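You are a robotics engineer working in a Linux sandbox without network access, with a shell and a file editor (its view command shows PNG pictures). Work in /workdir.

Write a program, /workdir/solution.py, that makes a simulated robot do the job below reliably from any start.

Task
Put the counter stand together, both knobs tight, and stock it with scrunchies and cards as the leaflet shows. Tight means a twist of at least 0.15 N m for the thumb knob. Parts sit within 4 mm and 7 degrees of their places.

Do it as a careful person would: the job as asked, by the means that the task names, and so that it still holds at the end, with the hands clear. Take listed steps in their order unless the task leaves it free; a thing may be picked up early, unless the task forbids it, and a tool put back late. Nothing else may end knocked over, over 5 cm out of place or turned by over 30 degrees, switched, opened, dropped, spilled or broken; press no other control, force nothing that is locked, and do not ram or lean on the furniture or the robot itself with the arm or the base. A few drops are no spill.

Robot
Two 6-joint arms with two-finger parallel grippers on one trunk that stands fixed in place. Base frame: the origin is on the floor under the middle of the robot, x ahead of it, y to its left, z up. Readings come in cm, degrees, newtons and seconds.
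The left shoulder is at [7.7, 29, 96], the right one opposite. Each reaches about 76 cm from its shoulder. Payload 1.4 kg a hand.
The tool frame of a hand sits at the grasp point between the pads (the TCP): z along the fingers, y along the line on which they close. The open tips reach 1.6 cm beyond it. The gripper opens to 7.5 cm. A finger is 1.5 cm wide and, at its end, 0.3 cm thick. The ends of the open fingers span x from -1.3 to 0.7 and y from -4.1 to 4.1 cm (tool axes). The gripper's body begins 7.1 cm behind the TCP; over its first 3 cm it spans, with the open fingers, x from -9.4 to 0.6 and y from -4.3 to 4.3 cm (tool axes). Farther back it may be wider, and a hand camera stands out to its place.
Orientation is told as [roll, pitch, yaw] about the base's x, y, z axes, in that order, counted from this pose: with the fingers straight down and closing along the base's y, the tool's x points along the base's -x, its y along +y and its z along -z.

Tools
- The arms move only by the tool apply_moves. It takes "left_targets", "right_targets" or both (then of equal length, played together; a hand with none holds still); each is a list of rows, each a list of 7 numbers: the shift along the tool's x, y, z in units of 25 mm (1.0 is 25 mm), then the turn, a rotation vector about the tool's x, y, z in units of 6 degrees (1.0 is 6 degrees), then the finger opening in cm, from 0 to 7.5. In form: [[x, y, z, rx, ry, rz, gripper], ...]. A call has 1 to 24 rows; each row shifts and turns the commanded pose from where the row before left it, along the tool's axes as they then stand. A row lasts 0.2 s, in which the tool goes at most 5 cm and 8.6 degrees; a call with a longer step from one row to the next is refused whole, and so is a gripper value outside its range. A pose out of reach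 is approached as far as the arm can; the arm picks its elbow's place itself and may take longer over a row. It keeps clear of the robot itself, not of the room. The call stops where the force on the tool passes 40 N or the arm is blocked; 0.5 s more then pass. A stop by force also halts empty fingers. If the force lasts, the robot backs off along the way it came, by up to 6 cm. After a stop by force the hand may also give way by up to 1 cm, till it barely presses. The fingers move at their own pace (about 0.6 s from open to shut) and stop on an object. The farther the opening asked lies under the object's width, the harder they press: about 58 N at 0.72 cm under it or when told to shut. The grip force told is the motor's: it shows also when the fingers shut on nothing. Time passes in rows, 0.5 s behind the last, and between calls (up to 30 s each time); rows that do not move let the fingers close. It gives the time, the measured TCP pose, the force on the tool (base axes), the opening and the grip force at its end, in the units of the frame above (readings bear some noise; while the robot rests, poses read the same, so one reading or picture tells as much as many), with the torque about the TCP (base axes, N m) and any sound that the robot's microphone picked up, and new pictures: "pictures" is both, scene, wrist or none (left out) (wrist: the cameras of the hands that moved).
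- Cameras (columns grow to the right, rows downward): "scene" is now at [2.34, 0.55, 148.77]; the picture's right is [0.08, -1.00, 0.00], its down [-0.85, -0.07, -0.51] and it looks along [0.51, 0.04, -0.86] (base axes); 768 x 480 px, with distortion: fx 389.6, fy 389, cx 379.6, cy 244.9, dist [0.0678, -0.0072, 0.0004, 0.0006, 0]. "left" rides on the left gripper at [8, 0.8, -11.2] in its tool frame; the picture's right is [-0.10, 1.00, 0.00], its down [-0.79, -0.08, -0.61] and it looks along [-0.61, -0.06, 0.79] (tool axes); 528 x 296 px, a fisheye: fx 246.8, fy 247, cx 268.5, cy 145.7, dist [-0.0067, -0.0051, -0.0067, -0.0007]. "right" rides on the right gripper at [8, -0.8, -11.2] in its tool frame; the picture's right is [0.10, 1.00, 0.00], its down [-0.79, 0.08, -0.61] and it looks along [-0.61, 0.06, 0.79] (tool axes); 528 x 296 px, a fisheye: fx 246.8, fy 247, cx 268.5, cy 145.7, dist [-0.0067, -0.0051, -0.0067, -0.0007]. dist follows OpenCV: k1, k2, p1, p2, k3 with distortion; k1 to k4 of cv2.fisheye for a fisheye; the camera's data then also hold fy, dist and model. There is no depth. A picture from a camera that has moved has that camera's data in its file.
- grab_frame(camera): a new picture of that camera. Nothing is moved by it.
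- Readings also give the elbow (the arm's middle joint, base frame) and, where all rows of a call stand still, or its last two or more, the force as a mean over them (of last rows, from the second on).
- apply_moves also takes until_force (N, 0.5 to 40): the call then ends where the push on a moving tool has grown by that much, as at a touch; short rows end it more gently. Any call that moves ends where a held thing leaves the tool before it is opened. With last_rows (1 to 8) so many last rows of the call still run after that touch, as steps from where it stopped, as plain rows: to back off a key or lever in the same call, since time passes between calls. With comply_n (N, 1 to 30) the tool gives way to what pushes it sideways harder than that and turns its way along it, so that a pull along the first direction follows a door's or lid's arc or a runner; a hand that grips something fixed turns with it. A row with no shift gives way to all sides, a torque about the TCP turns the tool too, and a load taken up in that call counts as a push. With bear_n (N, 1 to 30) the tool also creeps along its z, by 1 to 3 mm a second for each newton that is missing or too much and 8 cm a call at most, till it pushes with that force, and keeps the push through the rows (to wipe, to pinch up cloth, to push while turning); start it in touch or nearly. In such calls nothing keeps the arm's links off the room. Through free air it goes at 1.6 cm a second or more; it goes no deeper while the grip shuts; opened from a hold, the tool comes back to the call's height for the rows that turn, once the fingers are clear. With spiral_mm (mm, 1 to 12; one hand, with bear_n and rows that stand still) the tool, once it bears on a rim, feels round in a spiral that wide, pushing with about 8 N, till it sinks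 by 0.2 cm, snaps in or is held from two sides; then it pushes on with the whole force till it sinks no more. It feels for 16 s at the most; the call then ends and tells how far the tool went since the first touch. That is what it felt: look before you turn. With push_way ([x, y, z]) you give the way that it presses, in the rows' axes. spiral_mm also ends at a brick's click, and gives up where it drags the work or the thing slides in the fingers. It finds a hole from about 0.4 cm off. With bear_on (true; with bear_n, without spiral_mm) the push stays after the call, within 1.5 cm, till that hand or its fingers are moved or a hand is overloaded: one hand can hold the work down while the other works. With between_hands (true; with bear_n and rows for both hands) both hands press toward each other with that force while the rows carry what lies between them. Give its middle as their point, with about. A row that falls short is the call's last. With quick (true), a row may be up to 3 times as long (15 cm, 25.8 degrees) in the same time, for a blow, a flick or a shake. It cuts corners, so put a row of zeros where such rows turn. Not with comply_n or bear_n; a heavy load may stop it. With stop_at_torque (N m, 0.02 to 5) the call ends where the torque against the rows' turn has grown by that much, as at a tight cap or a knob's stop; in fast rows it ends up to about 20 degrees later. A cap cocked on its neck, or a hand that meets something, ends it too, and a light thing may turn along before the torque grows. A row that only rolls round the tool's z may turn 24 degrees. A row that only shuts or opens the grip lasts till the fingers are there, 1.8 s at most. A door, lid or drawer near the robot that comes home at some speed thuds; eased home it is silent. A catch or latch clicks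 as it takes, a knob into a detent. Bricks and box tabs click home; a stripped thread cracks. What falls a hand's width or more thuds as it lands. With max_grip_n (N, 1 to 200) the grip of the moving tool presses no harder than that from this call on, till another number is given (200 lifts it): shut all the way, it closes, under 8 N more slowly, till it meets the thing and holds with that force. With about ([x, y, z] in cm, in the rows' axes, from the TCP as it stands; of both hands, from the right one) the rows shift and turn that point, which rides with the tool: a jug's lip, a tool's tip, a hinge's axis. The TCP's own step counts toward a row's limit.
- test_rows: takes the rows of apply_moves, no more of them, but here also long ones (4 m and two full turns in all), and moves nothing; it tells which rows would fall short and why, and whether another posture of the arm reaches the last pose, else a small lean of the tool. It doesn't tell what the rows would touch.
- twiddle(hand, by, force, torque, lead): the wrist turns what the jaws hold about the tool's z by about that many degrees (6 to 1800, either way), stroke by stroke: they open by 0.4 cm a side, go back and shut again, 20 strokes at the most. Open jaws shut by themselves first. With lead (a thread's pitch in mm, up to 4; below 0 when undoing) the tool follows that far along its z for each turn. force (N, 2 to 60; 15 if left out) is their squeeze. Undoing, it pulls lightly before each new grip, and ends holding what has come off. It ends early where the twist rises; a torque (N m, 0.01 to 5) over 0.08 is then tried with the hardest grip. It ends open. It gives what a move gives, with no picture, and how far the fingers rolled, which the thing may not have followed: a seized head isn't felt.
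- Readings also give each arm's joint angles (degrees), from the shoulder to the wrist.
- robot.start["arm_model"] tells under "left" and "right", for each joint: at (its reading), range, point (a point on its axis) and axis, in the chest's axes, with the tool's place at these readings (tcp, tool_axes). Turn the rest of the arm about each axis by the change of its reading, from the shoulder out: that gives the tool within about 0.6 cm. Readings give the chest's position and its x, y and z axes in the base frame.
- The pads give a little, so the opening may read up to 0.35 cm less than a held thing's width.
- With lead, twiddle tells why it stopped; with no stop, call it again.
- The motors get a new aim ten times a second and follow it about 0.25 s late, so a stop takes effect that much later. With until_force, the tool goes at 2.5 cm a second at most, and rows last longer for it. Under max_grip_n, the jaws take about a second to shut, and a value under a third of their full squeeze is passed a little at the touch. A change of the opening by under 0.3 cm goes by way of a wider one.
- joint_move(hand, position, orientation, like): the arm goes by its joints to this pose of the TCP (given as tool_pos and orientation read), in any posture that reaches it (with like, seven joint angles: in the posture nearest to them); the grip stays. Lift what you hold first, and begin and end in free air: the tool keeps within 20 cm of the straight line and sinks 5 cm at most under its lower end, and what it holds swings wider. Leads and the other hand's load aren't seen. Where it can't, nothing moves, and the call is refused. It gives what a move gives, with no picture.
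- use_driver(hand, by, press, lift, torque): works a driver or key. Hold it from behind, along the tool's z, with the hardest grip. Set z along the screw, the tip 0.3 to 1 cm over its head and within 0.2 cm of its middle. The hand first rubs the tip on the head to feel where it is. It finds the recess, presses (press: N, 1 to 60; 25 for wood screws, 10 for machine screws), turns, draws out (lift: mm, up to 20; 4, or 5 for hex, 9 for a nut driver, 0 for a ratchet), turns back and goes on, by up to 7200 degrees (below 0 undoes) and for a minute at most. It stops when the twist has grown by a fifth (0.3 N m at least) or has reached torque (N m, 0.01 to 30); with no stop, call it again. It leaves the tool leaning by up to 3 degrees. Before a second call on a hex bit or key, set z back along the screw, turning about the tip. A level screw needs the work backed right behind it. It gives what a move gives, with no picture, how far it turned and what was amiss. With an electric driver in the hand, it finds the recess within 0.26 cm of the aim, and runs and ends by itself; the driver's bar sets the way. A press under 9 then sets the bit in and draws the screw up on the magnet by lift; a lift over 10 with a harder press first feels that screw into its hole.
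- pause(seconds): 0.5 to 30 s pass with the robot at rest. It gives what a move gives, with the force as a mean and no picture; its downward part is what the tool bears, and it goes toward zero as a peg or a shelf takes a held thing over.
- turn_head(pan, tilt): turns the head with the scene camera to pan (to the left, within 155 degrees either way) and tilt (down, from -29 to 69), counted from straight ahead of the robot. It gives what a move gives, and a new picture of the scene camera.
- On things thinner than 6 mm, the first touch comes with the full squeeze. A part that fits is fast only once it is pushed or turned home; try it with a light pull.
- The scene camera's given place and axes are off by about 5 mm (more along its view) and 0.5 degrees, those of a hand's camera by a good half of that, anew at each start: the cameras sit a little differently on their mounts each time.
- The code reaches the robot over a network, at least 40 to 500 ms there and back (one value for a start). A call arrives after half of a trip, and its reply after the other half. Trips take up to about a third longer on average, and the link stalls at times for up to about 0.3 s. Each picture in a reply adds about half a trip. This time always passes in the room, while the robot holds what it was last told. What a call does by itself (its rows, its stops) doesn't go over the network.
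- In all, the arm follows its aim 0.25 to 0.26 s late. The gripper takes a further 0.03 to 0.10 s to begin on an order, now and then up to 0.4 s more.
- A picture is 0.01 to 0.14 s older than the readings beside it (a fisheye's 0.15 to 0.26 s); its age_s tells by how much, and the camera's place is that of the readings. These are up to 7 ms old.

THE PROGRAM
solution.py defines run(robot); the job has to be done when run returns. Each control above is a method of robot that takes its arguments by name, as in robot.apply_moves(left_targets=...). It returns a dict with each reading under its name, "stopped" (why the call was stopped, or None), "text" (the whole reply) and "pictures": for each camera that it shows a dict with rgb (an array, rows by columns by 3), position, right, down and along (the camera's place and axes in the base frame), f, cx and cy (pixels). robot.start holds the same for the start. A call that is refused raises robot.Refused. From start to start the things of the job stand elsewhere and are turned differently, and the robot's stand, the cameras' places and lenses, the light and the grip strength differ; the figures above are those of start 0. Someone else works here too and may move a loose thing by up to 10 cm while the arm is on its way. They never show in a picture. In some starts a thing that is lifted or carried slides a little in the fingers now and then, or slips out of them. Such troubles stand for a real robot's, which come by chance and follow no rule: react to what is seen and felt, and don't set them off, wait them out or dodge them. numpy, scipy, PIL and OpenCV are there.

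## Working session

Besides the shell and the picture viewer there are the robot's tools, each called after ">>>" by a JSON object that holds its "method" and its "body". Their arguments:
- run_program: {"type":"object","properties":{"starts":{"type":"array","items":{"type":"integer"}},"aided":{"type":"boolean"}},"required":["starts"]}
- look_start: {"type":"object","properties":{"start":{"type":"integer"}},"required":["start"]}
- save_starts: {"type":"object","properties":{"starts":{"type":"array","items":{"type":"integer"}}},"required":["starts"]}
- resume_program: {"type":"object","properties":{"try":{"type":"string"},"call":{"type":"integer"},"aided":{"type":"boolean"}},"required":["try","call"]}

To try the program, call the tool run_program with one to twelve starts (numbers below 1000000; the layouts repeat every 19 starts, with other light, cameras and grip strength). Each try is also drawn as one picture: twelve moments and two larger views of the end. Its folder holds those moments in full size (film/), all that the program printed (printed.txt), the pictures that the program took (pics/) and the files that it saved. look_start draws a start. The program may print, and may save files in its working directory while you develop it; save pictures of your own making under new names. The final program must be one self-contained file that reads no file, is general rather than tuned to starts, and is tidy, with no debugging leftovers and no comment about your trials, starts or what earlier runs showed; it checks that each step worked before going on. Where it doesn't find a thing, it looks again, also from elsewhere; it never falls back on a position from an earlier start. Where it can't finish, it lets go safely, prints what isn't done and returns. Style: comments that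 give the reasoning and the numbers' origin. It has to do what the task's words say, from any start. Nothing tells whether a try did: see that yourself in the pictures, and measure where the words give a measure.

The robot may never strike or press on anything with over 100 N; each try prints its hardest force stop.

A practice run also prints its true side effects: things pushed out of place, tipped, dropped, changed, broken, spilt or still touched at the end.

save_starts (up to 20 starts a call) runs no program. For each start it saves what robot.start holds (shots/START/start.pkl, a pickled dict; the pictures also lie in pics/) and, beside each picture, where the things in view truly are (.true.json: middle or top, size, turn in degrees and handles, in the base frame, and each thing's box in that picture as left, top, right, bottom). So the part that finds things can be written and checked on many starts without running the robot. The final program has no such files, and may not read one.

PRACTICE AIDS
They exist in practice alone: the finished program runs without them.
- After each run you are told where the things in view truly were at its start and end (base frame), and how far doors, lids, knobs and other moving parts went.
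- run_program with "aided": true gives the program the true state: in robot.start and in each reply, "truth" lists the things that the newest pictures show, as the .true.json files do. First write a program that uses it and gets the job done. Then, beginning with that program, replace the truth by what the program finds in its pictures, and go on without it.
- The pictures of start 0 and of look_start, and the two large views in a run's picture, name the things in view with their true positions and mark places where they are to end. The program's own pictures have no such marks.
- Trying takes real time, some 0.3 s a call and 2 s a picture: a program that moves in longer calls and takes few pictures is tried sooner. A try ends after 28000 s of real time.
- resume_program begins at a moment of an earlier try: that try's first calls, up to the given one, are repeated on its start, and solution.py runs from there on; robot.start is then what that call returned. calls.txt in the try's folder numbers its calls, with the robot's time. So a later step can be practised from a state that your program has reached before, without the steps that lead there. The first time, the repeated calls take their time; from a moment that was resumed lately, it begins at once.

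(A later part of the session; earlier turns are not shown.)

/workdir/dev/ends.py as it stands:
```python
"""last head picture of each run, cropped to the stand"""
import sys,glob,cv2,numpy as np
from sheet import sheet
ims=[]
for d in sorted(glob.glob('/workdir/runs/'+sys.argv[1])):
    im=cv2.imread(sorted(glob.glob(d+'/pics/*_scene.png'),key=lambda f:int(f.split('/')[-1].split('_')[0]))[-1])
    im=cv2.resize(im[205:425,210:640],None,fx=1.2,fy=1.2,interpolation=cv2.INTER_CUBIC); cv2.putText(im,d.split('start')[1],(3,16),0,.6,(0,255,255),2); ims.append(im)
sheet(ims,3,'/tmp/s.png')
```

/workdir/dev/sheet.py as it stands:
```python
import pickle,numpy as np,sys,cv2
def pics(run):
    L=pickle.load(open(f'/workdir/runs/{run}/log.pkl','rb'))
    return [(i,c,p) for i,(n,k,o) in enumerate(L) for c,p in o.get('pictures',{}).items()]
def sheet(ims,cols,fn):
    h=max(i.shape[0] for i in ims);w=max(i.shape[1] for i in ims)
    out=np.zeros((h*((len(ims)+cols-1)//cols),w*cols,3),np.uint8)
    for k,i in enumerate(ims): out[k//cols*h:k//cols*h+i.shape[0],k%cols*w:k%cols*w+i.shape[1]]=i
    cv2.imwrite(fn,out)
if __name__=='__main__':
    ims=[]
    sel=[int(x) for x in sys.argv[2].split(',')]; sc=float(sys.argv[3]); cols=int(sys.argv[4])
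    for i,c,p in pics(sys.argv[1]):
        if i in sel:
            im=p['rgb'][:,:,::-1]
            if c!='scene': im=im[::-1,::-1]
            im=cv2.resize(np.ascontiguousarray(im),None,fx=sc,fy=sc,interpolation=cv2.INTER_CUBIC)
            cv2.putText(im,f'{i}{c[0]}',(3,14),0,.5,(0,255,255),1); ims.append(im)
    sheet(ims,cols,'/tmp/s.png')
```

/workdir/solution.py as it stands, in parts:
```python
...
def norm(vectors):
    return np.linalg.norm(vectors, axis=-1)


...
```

>>> {"method": "run_program", "body": {"starts": [156,157,158,159,160,161,162,163,164,165,166,167]}}

```text
start 156: the program ran to its end; ended at 1757 s after 994 calls; force stops 0; side effects: none; picture: runs/063_start156/film.png
truly, at the start (base frame, cm): stand plinth middle [54.0, 4.5, 75.3], turned -93.0 degrees; stand upright middle [25.3, 19.3, 74.8], turned 73.0 degrees; scrunchie post middle [43.8, 23.8, 78.4], turned -94.0 degrees; stand upright middle [31.9, 22.5, 74.8], turned 92.0 degrees; scrunchie post middle [43.1, 16.4, 78.4], turned -73.0 degrees; hook rail middle [32.2, -5.5, 75.3], turned -124.0 degrees; header card middle [59.5, -29.1, 77.6], turned -75.0 degrees; hang card middle [52.2, -35.4, 78.8], turned -75.0 degrees; hang card middle [43.7, -29.0, 78.8], turned -75.0 degrees; hang card middle [45.8, -37.1, 78.8], turned -75.0 degrees; hang card middle [50.1, -27.3, 78.8], turned -75.0 degrees; stand scrunchie middle [63.7, 54.0, 74.7], turned -54.0 degrees; stand scrunchie middle [53.0, 43.1, 74.7], turned 10.0 degrees; stand scrunchie middle [43.6, 35.5, 74.7], turned -14.0 degrees; stand scrunchie middle [27.4, 49.1, 74.7], turned -57.0 degrees; stand scrunchie middle [55.0, 33.5, 74.7], turned -137.0 degrees
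truly, at the end (base frame, cm): stand plinth middle [41.1, 1.6, 75.3], turned -91.0 degrees; stand upright middle [43.7, -9.9, 83.4], turned -4.0 degrees; scrunchie post middle [39.6, 19.2, 79.2], turned -96.0 degrees; stand upright middle [44.1, 13.1, 83.4], turned -4.0 degrees; scrunchie post middle [39.0, -15.9, 79.2], turned -103.0 degrees; hook rail middle [41.3, 1.7, 90.9], turned -91.0 degrees; header card middle [44.0, 1.8, 94.2], turned -91.0 degrees; hang card middle [40.1, 9.5, 87.9], turned -91.0 degrees; hang card middle [40.0, 4.4, 87.9], turned -91.0 degrees; hang card middle [39.8, -0.8, 87.9], turned -91.0 degrees; hang card middle [39.8, -6.1, 87.9], turned -91.0 degrees; stand scrunchie middle [39.4, 19.2, 77.3], turned -100.0 degrees; stand scrunchie middle [39.7, 19.1, 78.7], turned -35.0 degrees; stand scrunchie middle [38.7, -15.8, 80.1], turned -61.0 degrees; stand scrunchie middle [38.8, -15.8, 77.3], turned -70.0 degrees; stand scrunchie middle [39.2, -15.7, 78.7], turned -167.0 degrees
The left pink knob is tight at 0.28 N m.
The right pink knob is tight at 0.28 N m.
The stand is built and stocked.

start 157: the program ran to its end; ended at 1816 s after 1014 calls; force stops 0; side effects: none; picture: runs/063_start157/film.png
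truly, at the start (base frame, cm): stand plinth middle [54.2, 4.9, 75.3], turned -96.0 degrees; stand upright middle [23.2, 12.3, 74.8], turned 87.0 degrees; scrunchie post middle [36.8, 21.1, 78.4], turned -127.0 degrees; stand upright middle [31.8, 16.1, 74.8], turned 88.0 degrees; scrunchie post middle [39.7, 12.5, 78.4], turned -90.0 degrees; hook rail middle [36.4, -8.3, 75.3], turned -78.0 degrees; header card middle [61.6, -34.2, 77.6], turned -99.0 degrees; hang card middle [52.4, -37.0, 78.8], turned -99.0 degrees; hang card middle [47.3, -27.6, 78.8], turned -99.0 degrees; hang card middle [45.9, -35.9, 78.8], turned -99.0 degrees; hang card middle [53.8, -28.7, 78.8], turned -99.0 degrees; stand scrunchie middle [62.7, 32.2, 74.7], turned -117.0 degrees; stand scrunchie middle [32.1, 33.9, 74.7], turned -12.0 degrees; stand scrunchie middle [52.0, 35.0, 74.7], turned 167.0 degrees; stand scrunchie middle [39.7, 52.5, 74.7], turned -103.0 degrees; stand scrunchie middle [57.8, 53.4, 74.7], turned -43.0 degrees
truly, at the end (base frame, cm): stand plinth middle [42.7, 2.7, 75.3], turned -89.0 degrees; stand upright middle [45.3, 14.2, 83.4], turned -2.0 degrees; scrunchie post middle [40.6, 20.2, 79.2], turned -115.0 degrees; stand upright middle [45.6, -8.8, 83.4], turned -2.0 degrees; scrunchie post middle [41.4, -14.8, 79.2], turned -115.0 degrees; hook rail middle [42.8, 2.8, 90.9], turned -89.0 degrees; header card middle [45.5, 2.8, 94.2], turned -89.0 degrees; hang card middle [41.2, 10.6, 87.9], turned -89.0 degrees; hang card middle [41.4, 5.4, 87.9], turned -89.0 degrees; hang card middle [41.5, 0.2, 87.9], turned -89.0 degrees; hang card middle [41.5, -5.0, 87.9], turned -89.0 degrees; stand scrunchie middle [40.8, 20.3, 77.3], turned -127.0 degrees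; stand scrunchie middle [40.6, 20.2, 78.7], turned -69.0 degrees; stand scrunchie middle [41.7, -14.9, 80.1], turned 44.0 degrees; stand scrunchie middle [41.6, -14.8, 77.3], turned 174.0 degrees; stand scrunchie middle [41.6, -14.9, 78.7], turned -130.0 degrees
Setback: the white rail slipped out.
The left pink knob is tight at 0.28 N m.
The right pink knob is tight at 0.35 N m.
The stand is built and stocked.

start 158: the program ran to its end; ended at 1676 s after 994 calls; force stops 0; side effects: none; picture: runs/063_start158/film.png
truly, at the start (base frame, cm): stand plinth middle [53.3, 9.9, 75.3], turned -89.0 degrees; stand upright middle [31.1, 28.4, 74.8], turned 75.0 degrees; scrunchie post middle [43.4, 25.2, 78.4], turned -92.0 degrees; stand upright middle [38.4, 29.0, 74.8], turned 97.0 degrees; scrunchie post middle [39.5, 15.4, 78.4], turned -98.0 degrees; hook rail middle [39.3, -1.0, 75.3], turned -85.0 degrees; header card middle [61.0, -26.9, 77.6], turned -83.0 degrees; hang card middle [52.9, -32.1, 78.8], turned -83.0 degrees; hang card middle [45.4, -24.5, 78.8], turned -83.0 degrees; hang card middle [46.3, -32.8, 78.8], turned -83.0 degrees; hang card middle [51.9, -23.7, 78.8], turned -83.0 degrees; stand scrunchie middle [54.4, 40.1, 74.7], turned -156.0 degrees; stand scrunchie middle [30.2, 42.7, 74.7], turned 144.0 degrees; stand scrunchie middle [49.5, 53.8, 74.7], turned 90.0 degrees; stand scrunchie middle [30.4, 52.6, 74.7], turned -149.0 degrees; stand scrunchie middle [65.2, 47.5, 74.7], turned -175.0 degrees
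truly, at the end (base frame, cm): stand plinth middle [39.4, 2.7, 75.3], turned -90.0 degrees; stand upright middle [42.2, -8.7, 83.4], turned -2.0 degrees; scrunchie post middle [37.6, -14.9, 79.2], turned -137.0 degrees; stand upright middle [42.1, 14.2, 83.4], turned -2.0 degrees; scrunchie post middle [37.6, 20.3, 79.2], turned -94.0 degrees; hook rail middle [39.5, 2.8, 90.9], turned -90.0 degrees; header card middle [42.4, 2.7, 94.2], turned -90.0 degrees; hang card middle [38.1, 10.6, 87.9], turned -89.0 degrees; hang card middle [38.0, 5.3, 87.9], turned -90.0 degrees; hang card middle [38.2, 0.2, 87.9], turned -89.0 degrees; hang card middle [38.2, -5.1, 87.9], turned -90.0 degrees; stand scrunchie middle [37.5, 20.3, 77.3], turned 158.0 degrees; stand scrunchie middle [37.9, 20.0, 78.7], turned 63.0 degrees; stand scrunchie middle [37.7, 20.2, 80.1], turned 49.0 degrees; stand scrunchie middle [37.6, -14.8, 77.3], turned 135.0 degrees; stand scrunchie middle [37.8, -14.5, 78.7], turned 141.0 degrees
Setback: the white rail is not where it was.
The left pink knob is tight at 0.27 N m.
The right pink knob is tight at 0.28 N m.
The stand is built and stocked.

start 159: the program ran to its end; ended at 1727 s after 1023 calls; force stops 0; side effects: none; picture: runs/063_start159/film.png
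truly, at the start (base frame, cm): stand plinth middle [64.0, -0.6, 75.3], turned -83.0 degrees; stand upright middle [37.7, 11.5, 74.8], turned 95.0 degrees; scrunchie post middle [53.1, 4.8, 78.4], turned -126.0 degrees; stand upright middle [42.5, 13.7, 74.8], turned 93.0 degrees; scrunchie post middle [48.5, 10.4, 78.4], turned -111.0 degrees; hook rail middle [45.1, -10.1, 75.3], turned -91.0 degrees; header card middle [65.6, -33.4, 77.6], turned -91.0 degrees; hang card middle [56.9, -37.4, 78.8], turned -91.0 degrees; hang card middle [50.4, -28.9, 78.8], turned -91.0 degrees; hang card middle [50.3, -37.3, 78.8], turned -91.0 degrees; hang card middle [57.0, -29.0, 78.8], turned -91.0 degrees; stand scrunchie middle [45.7, 37.8, 74.7], turned -81.0 degrees; stand scrunchie middle [40.3, 28.7, 74.7], turned 80.0 degrees; stand scrunchie middle [67.6, 37.2, 74.7], turned 36.0 degrees; stand scrunchie middle [39.1, 46.9, 74.7], turned 151.0 degrees; stand scrunchie middle [54.0, 47.2, 74.7], turned 134.0 degrees
truly, at the end (base frame, cm): stand plinth middle [39.6, 2.3, 75.3], turned -86.0 degrees; stand upright middle [41.6, 14.0, 83.4], turned 2.0 degrees; scrunchie post middle [39.3, -15.2, 79.2], turned -137.0 degrees; stand upright middle [43.2, -9.0, 83.4], turned 1.0 degrees; scrunchie post middle [36.6, 19.7, 79.2], turned -86.0 degrees; hook rail middle [39.7, 2.4, 90.9], turned -86.0 degrees; header card middle [42.4, 2.5, 94.2], turned -86.0 degrees; hang card middle [37.8, 10.1, 87.9], turned -87.0 degrees; hang card middle [38.2, 4.9, 87.9], turned -86.0 degrees; hang card middle [38.5, -0.2, 87.9], turned -85.0 degrees; hang card middle [38.9, -5.5, 87.9], turned -86.0 degrees; stand scrunchie middle [36.4, 19.7, 77.3], turned -124.0 degrees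; stand scrunchie middle [36.6, 19.6, 78.7], turned 74.0 degrees; stand scrunchie middle [39.6, -15.0, 80.1], turned -21.0 degrees; stand scrunchie middle [39.2, -15.2, 77.3], turned 90.0 degrees; stand scrunchie middle [39.3, -15.0, 78.7], turned 88.0 degrees
The left pink knob is tight at 0.28 N m.
The right pink knob is tight at 0.27 N m.
Setback: the blue card slipped out.
The stand is built and stocked.

start 160: the program ran to its end; ended at 1652 s after 959 calls; force stops 0; side effects: none; picture: runs/063_start160/film.png
truly, at the start (base frame, cm): stand plinth middle [51.8, -1.0, 75.3], turned -84.0 degrees; stand upright middle [23.3, 12.6, 74.8], turned 91.0 degrees; scrunchie post middle [39.6, 16.7, 78.4], turned -108.0 degrees; stand upright middle [32.9, 13.8, 74.8], turned 96.0 degrees; scrunchie post middle [41.6, 10.0, 78.4], turned -92.0 degrees; hook rail middle [33.3, -10.0, 75.3], turned -90.0 degrees; header card middle [49.6, -36.8, 77.6], turned -103.0 degrees; hang card middle [40.3, -39.1, 78.8], turned -103.0 degrees; hang card middle [35.7, -29.4, 78.8], turned -103.0 degrees; hang card middle [33.9, -37.6, 78.8], turned -103.0 degrees; hang card middle [42.1, -30.9, 78.8], turned -103.0 degrees; stand scrunchie middle [50.4, 44.8, 74.7], turned -3.0 degrees; stand scrunchie middle [29.6, 28.0, 74.7], turned 33.0 degrees; stand scrunchie middle [62.7, 29.0, 74.7], turned 112.0 degrees; stand scrunchie middle [36.1, 47.6, 74.7], turned 64.0 degrees; stand scrunchie middle [67.5, 40.0, 74.7], turned -25.0 degrees
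truly, at the end (base frame, cm): stand plinth middle [39.8, 2.1, 75.3], turned -86.0 degrees; stand upright middle [41.8, 13.7, 83.4], turned 2.0 degrees; scrunchie post middle [36.8, 19.6, 79.2], turned -104.0 degrees; stand upright middle [43.3, -9.1, 83.4], turned -88.0 degrees; scrunchie post middle [39.1, -15.5, 79.2], turned -118.0 degrees; hook rail middle [39.9, 2.1, 90.9], turned -86.0 degrees; header card middle [42.7, 2.3, 94.2], turned -86.0 degrees; hang card middle [38.0, 9.8, 87.9], turned -86.0 degrees; hang card middle [38.2, 4.6, 87.9], turned -87.0 degrees; hang card middle [38.7, -0.5, 87.9], turned -86.0 degrees; hang card middle [39.1, -5.7, 87.9], turned -86.0 degrees; stand scrunchie middle [36.8, 19.4, 77.3], turned -60.0 degrees; stand scrunchie middle [36.8, 19.4, 78.7], turned 22.0 degrees; stand scrunchie middle [39.3, -15.6, 80.1], turned 85.0 degrees; stand scrunchie middle [39.1, -15.5, 77.3], turned 9.0 degrees; stand scrunchie middle [39.1, -15.7, 78.7], turned -81.0 degrees
The left pink knob is tight at 0.26 N m.
The right pink knob is tight at 0.27 N m.
The stand is built and stocked.

start 161: the program ran to its end; ended at 1724 s after 1026 calls; force stops 0; side effects: none; picture: runs/063_start161/film.png
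truly, at the start (base frame, cm): stand plinth middle [63.6, 3.1, 75.3], turned -86.0 degrees; stand upright middle [35.7, 24.4, 74.8], turned 93.0 degrees; scrunchie post middle [60.1, 28.0, 78.4], turned -127.0 degrees; stand upright middle [40.4, 21.6, 74.8], turned 97.0 degrees; scrunchie post middle [49.5, 18.3, 78.4], turned -97.0 degrees; hook rail middle [45.5, -5.1, 75.3], turned -69.0 degrees; header card middle [63.6, -28.5, 77.6], turned -90.0 degrees; hang card middle [55.0, -32.7, 78.8], turned -90.0 degrees; hang card middle [48.4, -24.3, 78.8], turned -90.0 degrees; hang card middle [48.4, -32.7, 78.8], turned -90.0 degrees; hang card middle [55.0, -24.3, 78.8], turned -90.0 degrees; stand scrunchie middle [71.4, 43.7, 74.7], turned -120.0 degrees; stand scrunchie middle [40.5, 38.4, 74.7], turned -174.0 degrees; stand scrunchie middle [65.1, 33.7, 74.7], turned -88.0 degrees; stand scrunchie middle [45.7, 52.0, 74.7], turned -106.0 degrees; stand scrunchie middle [61.6, 49.2, 74.7], turned -63.0 degrees
truly, at the end (base frame, cm): stand plinth middle [40.0, 3.0, 75.3], turned -86.0 degrees; stand upright middle [42.1, 14.6, 83.4], turned 1.0 degrees; scrunchie post middle [39.3, -14.7, 79.2], turned -155.0 degrees; stand upright middle [43.5, -8.4, 83.4], turned 1.0 degrees; scrunchie post middle [37.2, 20.4, 79.2], turned -99.0 degrees; hook rail middle [40.2, 3.0, 90.9], turned -87.0 degrees; header card middle [42.9, 3.2, 94.2], turned -87.0 degrees; hang card middle [38.6, 10.8, 87.9], turned -86.0 degrees; hang card middle [38.8, 5.6, 87.9], turned -86.0 degrees; hang card middle [39.0, 0.3, 87.9], turned -87.0 degrees; hang card middle [39.4, -4.8, 87.9], turned -86.0 degrees; stand scrunchie middle [37.3, 20.3, 77.3], turned -140.0 degrees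; stand scrunchie middle [37.1, 20.5, 78.7], turned 129.0 degrees; stand scrunchie middle [39.2, -14.5, 80.1], turned -115.0 degrees; stand scrunchie middle [39.3, -14.7, 77.3], turned -165.0 degrees; stand scrunchie middle [39.3, -14.7, 78.7], turned -121.0 degrees
Setback: the white scrunchie is not where it was.
The left pink knob is tight at 0.30 N m.
The right pink knob is tight at 0.27 N m.
The stand is built and stocked.

start 162: the program ran to its end; ended at 1842 s after 1028 calls; force stops 0; side effects: none; picture: runs/063_start162/film.png
truly, at the start (base frame, cm): stand plinth middle [56.3, 2.6, 75.3], turned 85.0 degrees; stand upright middle [31.3, 11.4, 74.8], turned 80.0 degrees; scrunchie post middle [44.1, 21.9, 78.4], turned -100.0 degrees; stand upright middle [39.5, 19.4, 74.8], turned 93.0 degrees; scrunchie post middle [44.1, 14.1, 78.4], turned -119.0 degrees; hook rail middle [41.5, -4.9, 75.3], turned -88.0 degrees; header card middle [53.3, -30.7, 77.6], turned -96.0 degrees; hang card middle [44.3, -34.0, 78.8], turned -96.0 degrees; hang card middle [38.5, -25.0, 78.8], turned -96.0 degrees; hang card middle [37.7, -33.3, 78.8], turned -96.0 degrees; hang card middle [45.1, -25.7, 78.8], turned -96.0 degrees; stand scrunchie middle [67.5, 51.6, 74.7], turned -139.0 degrees; stand scrunchie middle [38.9, 36.6, 74.7], turned 44.0 degrees; stand scrunchie middle [31.2, 51.7, 74.7], turned -85.0 degrees; stand scrunchie middle [54.3, 53.3, 74.7], turned -89.0 degrees; stand scrunchie middle [69.6, 34.1, 74.7], turned -76.0 degrees
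truly, at the end (base frame, cm): stand plinth middle [41.7, 3.0, 75.3], turned -88.0 degrees; stand upright middle [44.2, 14.5, 83.4], turned 179.0 degrees; scrunchie post middle [40.5, -14.7, 79.2], turned 95.0 degrees; stand upright middle [44.9, -8.4, 83.4], turned 179.0 degrees; scrunchie post middle [39.4, 20.6, 79.2], turned 35.0 degrees; hook rail middle [41.9, 3.0, 90.9], turned -88.0 degrees; header card middle [44.8, 3.1, 94.2], turned -88.0 degrees; hang card middle [40.2, 10.9, 87.9], turned -88.0 degrees; hang card middle [40.3, 5.6, 87.9], turned -88.0 degrees; hang card middle [40.7, 0.4, 87.9], turned -88.0 degrees; hang card middle [40.7, -4.8, 87.9], turned -88.0 degrees; stand scrunchie middle [39.3, 20.5, 77.3], turned -168.0 degrees; stand scrunchie middle [39.5, 20.5, 78.7], turned -14.0 degrees; stand scrunchie middle [39.3, 20.5, 80.1], turned -175.0 degrees; stand scrunchie middle [40.7, -14.7, 77.3], turned -147.0 degrees; stand scrunchie middle [40.7, -14.6, 78.7], turned -104.0 degrees
Setback: the white rail slipped out.
The left pink knob is tight at 0.26 N m.
The right pink knob is tight at 0.28 N m.
The stand is built and stocked.

start 163: the program ran to its end; ended at 2085 s after 1065 calls; force stops 0; side effects: none; picture: runs/063_start163/film.png
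truly, at the start (base frame, cm): stand plinth middle [58.8, -0.4, 75.3], turned -92.0 degrees; stand upright middle [31.7, 17.4, 74.8], turned 87.0 degrees; scrunchie post middle [45.8, 17.8, 78.4], turned -91.0 degrees; stand upright middle [38.5, 16.1, 74.8], turned 106.0 degrees; scrunchie post middle [47.7, 3.7, 78.4], turned -94.0 degrees; hook rail middle [40.6, -9.7, 75.3], turned -90.0 degrees; header card middle [57.7, -32.9, 77.6], turned -87.0 degrees; hang card middle [49.4, -37.6, 78.8], turned -87.0 degrees; hang card middle [42.3, -29.6, 78.8], turned -87.0 degrees; hang card middle [42.8, -38.0, 78.8], turned -87.0 degrees; hang card middle [48.9, -29.2, 78.8], turned -87.0 degrees; stand scrunchie middle [39.9, 30.2, 74.7], turned 70.0 degrees; stand scrunchie middle [64.8, 26.3, 74.7], turned 3.0 degrees; stand scrunchie middle [71.3, 41.8, 74.7], turned 74.0 degrees; stand scrunchie middle [36.9, 45.4, 74.7], turned -39.0 degrees; stand scrunchie middle [54.4, 48.5, 74.7], turned -121.0 degrees
truly, at the end (base frame, cm): stand plinth middle [41.1, 3.0, 75.3], turned -90.0 degrees; stand upright middle [43.8, 14.5, 83.4], turned -2.0 degrees; scrunchie post middle [39.1, 20.6, 79.2], turned -91.0 degrees; stand upright middle [44.0, -8.5, 83.4], turned -3.0 degrees; scrunchie post middle [39.5, -14.6, 79.2], turned -115.0 degrees; hook rail middle [41.3, 3.1, 90.9], turned -90.0 degrees; header card middle [44.0, 3.2, 94.2], turned -90.0 degrees; hang card middle [39.9, 10.9, 87.9], turned -90.0 degrees; hang card middle [40.1, 5.7, 87.9], turned -91.0 degrees; hang card middle [40.1, 0.4, 87.9], turned -89.0 degrees; hang card middle [40.0, -4.7, 87.9], turned -90.0 degrees; stand scrunchie middle [39.4, 20.4, 77.3], turned 27.0 degrees;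 stand scrunchie middle [39.4, 20.6, 78.7], turned -14.0 degrees; stand scrunchie middle [39.6, -14.5, 80.1], turned 33.0 degrees; stand scrunchie middle [39.5, -14.7, 77.3], turned -101.0 degrees; stand scrunchie middle [39.7, -14.6, 78.7], turned -168.0 degrees
Setback: the white rail slipped out.
The left pink knob is tight at 0.32 N m.
The right pink knob is tight at 0.32 N m.
The stand is built and stocked.

start 164: the program ran to its end; ended at 1763 s after 1017 calls; force stops 0; side effects: none; picture: runs/063_start164/film.png
truly, at the start (base frame, cm): stand plinth middle [56.7, 12.6, 75.3], turned -92.0 degrees; stand upright middle [29.4, 26.4, 74.8], turned 79.0 degrees; scrunchie post middle [47.1, 28.8, 78.4], turned -72.0 degrees; stand upright middle [37.8, 28.9, 74.8], turned 78.0 degrees; scrunchie post middle [40.2, 17.1, 78.4], turned -83.0 degrees; hook rail middle [33.6, -0.4, 75.3], turned -113.0 degrees; header card middle [65.9, -24.8, 77.6], turned -60.0 degrees; hang card middle [60.5, -32.7, 78.8], turned -60.0 degrees; hang card middle [50.6, -28.8, 78.8], turned -60.0 degrees; hang card middle [54.8, -36.0, 78.8], turned -60.0 degrees; hang card middle [56.3, -25.5, 78.8], turned -60.0 degrees; stand scrunchie middle [60.4, 62.6, 74.7], turned 63.0 degrees; stand scrunchie middle [56.2, 39.2, 74.7], turned -3.0 degrees; stand scrunchie middle [67.3, 50.6, 74.7], turned 103.0 degrees; stand scrunchie middle [42.9, 58.4, 74.7], turned 6.0 degrees; stand scrunchie middle [55.9, 52.0, 74.7], turned -137.0 degrees
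truly, at the end (base frame, cm): stand plinth middle [41.5, 3.6, 75.3], turned -90.0 degrees; stand upright middle [44.3, 15.0, 83.4], turned -2.0 degrees; scrunchie post middle [39.6, -14.0, 79.2], turned -107.0 degrees; stand upright middle [44.2, -7.9, 83.4], turned -2.0 degrees; scrunchie post middle [39.8, 21.2, 79.2], turned -91.0 degrees; hook rail middle [41.6, 3.6, 90.9], turned -90.0 degrees; header card middle [44.3, 3.5, 94.2], turned -90.0 degrees; hang card middle [40.3, 11.4, 87.9], turned -90.0 degrees; hang card middle [40.2, 6.2, 87.9], turned -90.0 degrees; hang card middle [40.1, 1.1, 87.9], turned -89.0 degrees; hang card middle [40.1, -4.1, 87.9], turned -90.0 degrees; stand scrunchie middle [39.9, 21.2, 77.3], turned 17.0 degrees; stand scrunchie middle [40.1, 21.1, 78.7], turned -34.0 degrees; stand scrunchie middle [39.8, -14.0, 80.1], turned 56.0 degrees; stand scrunchie middle [39.8, -13.9, 77.3], turned -55.0 degrees; stand scrunchie middle [39.8, -14.0, 78.7], turned 161.0 degrees
The left pink knob is tight at 0.34 N m.
The right pink knob is tight at 0.31 N m.
The stand is built and stocked.

start 165: the program ran to its end; ended at 1701 s after 1013 calls; force stops 0; side effects: none; picture: runs/063_start165/film.png
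truly, at the start (base frame, cm): stand plinth middle [56.9, 2.8, 75.3], turned -92.0 degrees; stand upright middle [30.5, 21.2, 74.8], turned 100.0 degrees; scrunchie post middle [45.6, 24.4, 78.4], turned -59.0 degrees; stand upright middle [39.0, 22.3, 74.8], turned 95.0 degrees; scrunchie post middle [47.5, 15.3, 78.4], turned -110.0 degrees; hook rail middle [31.6, -4.8, 75.3], turned -71.0 degrees; header card middle [52.7, -30.1, 77.6], turned -95.0 degrees; hang card middle [43.7, -33.6, 78.8], turned -95.0 degrees; hang card middle [37.8, -24.7, 78.8], turned -95.0 degrees; hang card middle [37.1, -33.0, 78.8], turned -95.0 degrees; hang card middle [44.4, -25.2, 78.8], turned -95.0 degrees; stand scrunchie middle [50.4, 39.3, 74.7], turned -82.0 degrees; stand scrunchie middle [40.9, 40.1, 74.7], turned -173.0 degrees; stand scrunchie middle [67.8, 29.8, 74.7], turned 26.0 degrees; stand scrunchie middle [39.7, 52.0, 74.7], turned -35.0 degrees; stand scrunchie middle [51.1, 48.6, 74.7], turned -78.0 degrees
truly, at the end (base frame, cm): stand plinth middle [39.2, 3.5, 75.3], turned -92.0 degrees; stand upright middle [42.4, 14.9, 83.4], turned -5.0 degrees; scrunchie post middle [38.0, 21.1, 79.2], turned -78.0 degrees; stand upright middle [41.6, -8.1, 83.4], turned -5.0 degrees; scrunchie post middle [36.8, -14.0, 79.2], turned -130.0 degrees; hook rail middle [39.3, 3.5, 90.9], turned -92.0 degrees; header card middle [42.0, 3.4, 94.2], turned -92.0 degrees; hang card middle [38.3, 11.4, 87.9], turned -92.0 degrees; hang card middle [38.0, 6.2, 87.9], turned -92.0 degrees; hang card middle [37.9, 1.0, 87.9], turned -92.0 degrees; hang card middle [37.8, -4.2, 87.9], turned -92.0 degrees; stand scrunchie middle [37.8, 21.0, 77.3], turned -127.0 degrees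; stand scrunchie middle [38.1, 20.8, 78.7], turned 127.0 degrees; stand scrunchie middle [36.9, -14.0, 80.1], turned -4.0 degrees; stand scrunchie middle [36.8, -14.1, 77.3], turned -156.0 degrees; stand scrunchie middle [36.8, -14.0, 78.7], turned -139.0 degrees
The left pink knob is tight at 0.32 N m.
The right pink knob is tight at 0.29 N m.
The stand is built and stocked.

start 166: the program ran to its end; ended at 1681 s after 1000 calls; force stops 1, the hardest at 40 N; side effects: none; picture: runs/063_start166/film.png
truly, at the start (base frame, cm): stand plinth middle [58.1, 4.4, 75.3], turned -98.0 degrees; stand upright middle [30.5, 19.5, 74.8], turned 83.0 degrees; scrunchie post middle [42.4, 20.8, 78.4], turned -96.0 degrees; stand upright middle [38.2, 19.1, 74.8], turned 95.0 degrees; scrunchie post middle [45.0, 14.5, 78.4], turned -66.0 degrees; hook rail middle [36.1, -5.2, 75.3], turned 105.0 degrees; header card middle [62.3, -28.5, 77.6], turned -88.0 degrees; hang card middle [53.8, -33.0, 78.8], turned -88.0 degrees; hang card middle [46.9, -24.8, 78.8], turned -88.0 degrees; hang card middle [47.2, -33.2, 78.8], turned -88.0 degrees; hang card middle [53.5, -24.6, 78.8], turned -88.0 degrees; stand scrunchie middle [47.2, 33.7, 74.7], turned -174.0 degrees; stand scrunchie middle [52.1, 54.5, 74.7], turned -50.0 degrees; stand scrunchie middle [62.6, 49.0, 74.7], turned -114.0 degrees; stand scrunchie middle [35.7, 40.0, 74.7], turned 53.0 degrees; stand scrunchie middle [48.0, 42.9, 74.7], turned -13.0 degrees
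truly, at the end (base frame, cm): stand plinth middle [39.0, 2.6, 75.3], turned -93.0 degrees; stand upright middle [42.4, 13.9, 83.4], turned -5.0 degrees; scrunchie post middle [38.2, 20.3, 79.2], turned -93.0 degrees; stand upright middle [41.1, -9.1, 83.4], turned -6.0 degrees; scrunchie post middle [36.3, -14.7, 79.2], turned -81.0 degrees; hook rail middle [39.1, 2.6, 90.9], turned -93.0 degrees; header card middle [42.1, 2.5, 94.2], turned -93.0 degrees; hang card middle [38.3, 10.5, 87.9], turned -94.0 degrees; hang card middle [37.8, 5.3, 87.9], turned -93.0 degrees; hang card middle [37.6, 0.1, 87.9], turned -93.0 degrees; hang card middle [37.2, -5.0, 87.9], turned -93.0 degrees; stand scrunchie middle [38.1, 20.3, 77.3], turned 137.0 degrees; stand scrunchie middle [38.1, 20.3, 78.7], turned -98.0 degrees; stand scrunchie middle [36.7, -14.8, 80.1], turned 122.0 degrees; stand scrunchie middle [36.5, -14.6, 77.3], turned -12.0 degrees; stand scrunchie middle [36.5, -14.5, 78.7], turned -81.0 degrees
The left pink knob is tight at 0.27 N m.
The right pink knob is tight at 0.28 N m.
The stand is built and stocked.

start 167: the program ran to its end; ended at 1723 s after 1037 calls; force stops 0; side effects: none; picture: runs/063_start167/film.png
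truly, at the start (base frame, cm): stand plinth middle [63.8, 13.0, 75.3], turned -88.0 degrees; stand upright middle [36.2, 21.4, 74.8], turned 98.0 degrees; scrunchie post middle [54.3, 25.7, 78.4], turned -59.0 degrees; stand upright middle [44.7, 23.3, 74.8], turned 89.0 degrees; scrunchie post middle [53.0, 9.4, 78.4], turned -87.0 degrees; hook rail middle [42.1, -2.5, 75.3], turned -88.0 degrees; header card middle [68.4, -31.7, 77.6], turned -114.0 degrees; hang card middle [58.8, -31.9, 78.8], turned -114.0 degrees; hang card middle [56.2, -21.5, 78.8], turned -114.0 degrees; hang card middle [52.7, -29.2, 78.8], turned -114.0 degrees; hang card middle [62.2, -24.3, 78.8], turned -114.0 degrees; stand scrunchie middle [55.3, 43.5, 74.7], turned -65.0 degrees; stand scrunchie middle [37.7, 35.6, 74.7], turned -25.0 degrees; stand scrunchie middle [67.9, 43.6, 74.7], turned 6.0 degrees; stand scrunchie middle [47.8, 52.9, 74.7], turned -53.0 degrees; stand scrunchie middle [74.6, 59.0, 74.7], turned 5.0 degrees
truly, at the end (base frame, cm): stand plinth middle [40.0, 3.0, 75.3], turned -89.0 degrees; stand upright middle [42.5, 14.5, 83.4], turned -2.0 degrees; scrunchie post middle [37.8, 20.5, 79.2], turned -82.0 degrees; stand upright middle [43.0, -8.5, 83.4], turned -2.0 degrees; scrunchie post middle [38.7, -14.4, 79.2], turned -77.0 degrees; hook rail middle [40.2, 3.1, 90.9], turned -89.0 degrees; header card middle [42.9, 3.1, 94.2], turned -89.0 degrees; hang card middle [38.7, 10.9, 87.9], turned -89.0 degrees; hang card middle [38.7, 5.7, 87.9], turned -89.0 degrees; hang card middle [38.9, 0.5, 87.9], turned -89.0 degrees; hang card middle [39.0, -4.7, 87.9], turned -89.0 degrees; stand scrunchie middle [37.9, 20.5, 77.3], turned -107.0 degrees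; stand scrunchie middle [38.0, 20.4, 78.7], turned -82.0 degrees; stand scrunchie middle [38.9, -14.1, 80.1], turned -69.0 degrees; stand scrunchie middle [38.7, -14.8, 77.3], turned -121.0 degrees; stand scrunchie middle [38.6, -14.4, 78.7], turned -52.0 degrees
The left pink knob is tight at 0.29 N m.
The right pink knob is tight at 0.27 N m.
The stand is built and stocked.
```

```bash
cd /workdir/dev; cp ../solution.py final_063.py.txt; cat > /tmp/m63.py <<'E'
import numpy as np
# postL, postR, uprightL, uprightR, rail, header, cards x4, scrunchies x5
D={
156:[(39.6,19.2),(39.0,-15.9),(44.1,13.1),(43.7,-9.9),(41.3,1.7),(44.0,1.8),(40.1,9.5),(40.0,4.4),(39.8,-.8),(39.8,-6.1),(39.4,19.2),(39.7,19.1),(38.7,-15.8),(38.8,-15.8),(39.2,-15.7)],
157:[(40.6,20.2),(41.4,-14.8),(45.3,14.2),(45.6,-8.8),(42.8,2.8),(45.5,2.8),(41.2,10.6),(41.4,5.4),(41.5,.2),(41.5,-5.0),(40.8,20.3),(40.6,20.2),(41.7,-14.9),(41.6,-14.8),(41.6,-14.9)],
158:[(37.6,20.3),(37.6,-14.9),(42.1,14.2),(42.2,-8.7),(39.5,2.8),(42.4,2.7),(38.1,10.6),(38.0,5.3),(38.2,.2),(38.2,-5.1),(37.5,20.3),(37.9,20.0),(37.7,20.2),(37.6,-14.8),(37.8,-14.5)],
159:[(36.6,19.7),(39.3,-15.2),(41.6,14.0),(43.2,-9.0),(39.7,2.4),(42.4,2.5),(37.8,10.1),(38.2,4.9),(38.5,-.2),(38.9,-5.5),(36.4,19.7),(36.6,19.6),(39.6,-15.0),(39.2,-15.2),(39.3,-15.0)],
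160:[(36.8,19.6),(39.1,-15.5),(41.8,13.7),(43.3,-9.1),(39.9,2.1),(42.7,2.3),(38.0,9.8),(38.2,4.6),(38.7,-.5),(39.1,-5.7),(36.8,19.4),(36.8,19.4),(39.3,-15.6),(39.1,-15.5),(39.1,-15.7)],
161:[(37.2,20.4),(39.3,-14.7),(42.1,14.6),(43.5,-8.4),(40.2,3.0),(42.9,3.2),(38.6,10.8),(38.8,5.6),(39.0,.3),(39.4,-4.8),(37.3,20.3),(37.1,20.5),(39.2,-14.5),(39.3,-14.7),(39.3,-14.7)],
162:[(39.4,20.6),(40.5,-14.7),(44.2,14.5),(44.9,-8.4),(41.9,3.0),(44.8,3.1),(40.2,10.9),(40.3,5.6),(40.7,.4),(40.7,-4.8),(39.3,20.5),(39.5,20.5),(39.3,20.5),(40.7,-14.7),(40.7,-14.6)],
163:[(39.1,20.6),(39.5,-14.6),(43.8,14.5),(44.0,-8.5),(41.3,3.1),(44.0,3.2),(39.9,10.9),(40.1,5.7),(40.1,.4),(40.0,-4.7),(39.4,20.4),(39.4,20.6),(39.6,-14.5),(39.5,-14.7),(39.7,-14.6)],
164:[(39.8,21.2),(39.6,-14.0),(44.3,15.0),(44.2,-7.9),(41.6,3.6),(44.3,3.5),(40.3,11.4),(40.2,6.2),(40.1,1.1),(40.1,-4.1),(39.9,21.2),(40.1,21.1),(39.8,-14.0),(39.8,-13.9),(39.8,-14.0)],
165:[(38.0,21.1),(36.8,-14.0),(42.4,14.9),(41.6,-8.1),(39.3,3.5),(42.0,3.4),(38.3,11.4),(38.0,6.2),(37.9,1.0),(37.8,-4.2),(37.8,21.0),(38.1,20.8),(36.9,-14.0),(36.8,-14.1),(36.8,-14.0)],
166:[(38.2,20.3),(36.3,-14.7),(42.4,13.9),(41.1,-9.1),(39.1,2.6),(42.1,2.5),(38.3,10.5),(37.8,5.3),(37.6,.1),(37.2,-5.0),(38.1,20.3),(38.1,20.3),(36.7,-14.8),(36.5,-14.6),(36.5,-14.5)],
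167:[(37.8,20.5),(38.7,-14.4),(42.5,14.5),(43.0,-8.5),(40.2,3.1),(42.9,3.1),(38.7,10.9),(38.7,5.7),(38.9,.5),(39.0,-4.7),(37.9,20.5),(38.0,20.4),(38.9,-14.1),(38.7,-14.8),(38.6,-14.4)]}
allc=[]
for s,p in D.items():
    p=np.array(p); mid=(p[2]+p[3])/2; y=(p[2]-p[3])+(p[0]-p[1]); y/=np.linalg.norm(y); x=np.array([y[1],-y[0]])
    L=(p-mid)@np.c_[x,y]
    sc=np.linalg.norm(p[10:,None]-p[None,:2],axis=2).min(1)
    so=np.linalg.norm(L[10:,None]-np.array([[-4.6,17.6],[-4.6,-17.6]])[None],axis=2).min(1)
    allc+=list(L[6:10,0])
    print(s,'header',L[5].round(2),'cards x',L[6:10,0].round(2),'y',(L[6:10,1]-[7.8,2.6,-2.6,-7.8]).round(2),'scr/post',sc.round(2),'scr/socket',so.round(2))
print(np.mean(allc),np.std(allc),min(allc),max(allc))
E
python3 /tmp/m63.py; python3 ends.py '063*'; grep -n "SOCKET" p30_parts.py | head -3; grep -n -i "def scrunchie" -A8 p30_parts.py; grep -n -i "scrunchie\|post" p30_parts.py | head
```

```text
156 header [0.1 0.2] cards x [-3.94 -3.95 -4.06 -3.97] y [0.03 0.13 0.13 0.03] scr/post [0.2  0.14 0.32 0.22 0.28] scr/socket [0.22 0.2  0.32 0.23 0.3 ]
157 header [0.05 0.1 ] cards x [-4.1 -4.  -4.  -4.1] y [0.18 0.18 0.18 0.18] scr/post [0.22 0.   0.32 0.2  0.22] scr/socket [0.3  0.08 0.52 0.45 0.42]
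158 header [ 0.25 -0.05] cards x [-4.04 -4.15 -3.95 -3.96] y [ 0.06 -0.04  0.06 -0.04] scr/post [0.1  0.42 0.14 0.1  0.45] scr/socket [0.05 0.51 0.23 0.06 0.42]
159 header [-0.  0.] cards x [-4.02 -4.01 -4.09 -4.08] y [0.12 0.1  0.2  0.08] scr/post [0.2  0.1  0.36 0.1  0.2 ] scr/socket [0.11 0.14 0.62 0.21 0.43]
160 header [ 0.15 -0.01] cards x [-4.05 -4.19 -4.03 -3.97] y [-0.02 -0.02  0.06  0.04] scr/post [0.2  0.2  0.22 0.   0.2 ] scr/socket [0.16 0.16 0.19 0.06 0.14]
161 header [0.11 0.09] cards x [-3.73 -3.84 -3.96 -3.87] y [0.14 0.14 0.03 0.12] scr/post [0.14 0.14 0.22 0.   0.  ] scr/socket [0.18 0.12 0.25 0.06 0.06]
162 header [0.25 0.04] cards x [-4.11 -4.17 -3.93 -4.09] y [0.18 0.08 0.07 0.07] scr/post [0.14 0.14 0.14 0.2  0.22] scr/socket [0.11 0.09 0.11 0.2  0.22]
163 header [0.1 0.2] cards x [-3.92 -3.77 -3.83 -3.98] y [0.14 0.14 0.04 0.14] scr/post [0.36 0.3  0.14 0.1  0.2 ] scr/socket [0.32 0.29 0.19 0.06 0.22]
164 header [ 0.05 -0.05] cards x [-3.99 -4.06 -4.14 -4.11] y [0.03 0.03 0.13 0.13] scr/post [0.1  0.32 0.2  0.22 0.2 ] scr/socket [0.16 0.37 0.24 0.27 0.24]
165 header [ 0. -0.] cards x [-3.97 -4.09 -4.02 -3.94] y [0.07 0.06 0.06 0.06] scr/post [0.22 0.32 0.1  0.1  0.  ] scr/socket [0.26 0.36 0.11 0.07 0.03]
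166 header [0.34 0.12] cards x [-3.89 -4.1  -4.02 -4.14] y [0.1  0.08 0.07 0.16] scr/post [0.1  0.1  0.41 0.22 0.28] scr/socket [0.08 0.08 0.53 0.45 0.52]
167 header [0.15 0.1 ] cards x [-3.86 -3.98 -3.91 -3.94] y [0.2  0.2  0.19 0.19] scr/post [0.1  0.22 0.36 0.4  0.1 ] scr/socket [0.17 0.29 0.69 0.15 0.31]
-3.9996230672639688 0.10146075675426716 -4.190035809470942 -3.7293837885488506
6:PLINTH_TOP, SOCKET_DEPTH = 2.6, 1.8
12:SQUARE_SOCKET, ROUND_SOCKET = (2.8, 11.5), (-1.8, 17.6)  # those on the left; the right ones mirror them
13:RAIL_SEAT = shift(SQUARE_SOCKET[0], 0, PLINTH_TOP - SOCKET_DEPTH + UPRIGHT_LENGTH)
7:UPRIGHT_LENGTH, STUD_TIP, POST_LENGTH = 14.8, 17.2, 8.8
15:# From the leaflet: which hook takes which card, and the scrunchies on the left (1) and
16:# the right (-1) post from the bottom up.
78:    "post": (lambda colour: turned(colour, (0.79, 0), (0.79, 8.25), (0.5, 8.7)), [rest(), rest(90, 0.8)]),
79:    "scrunchie": (lambda colour: turned(colour, (2.2, 0), (2.7, 0.45), (2.7, 0.95), (2.2, 1.4)), [rest()]),
```

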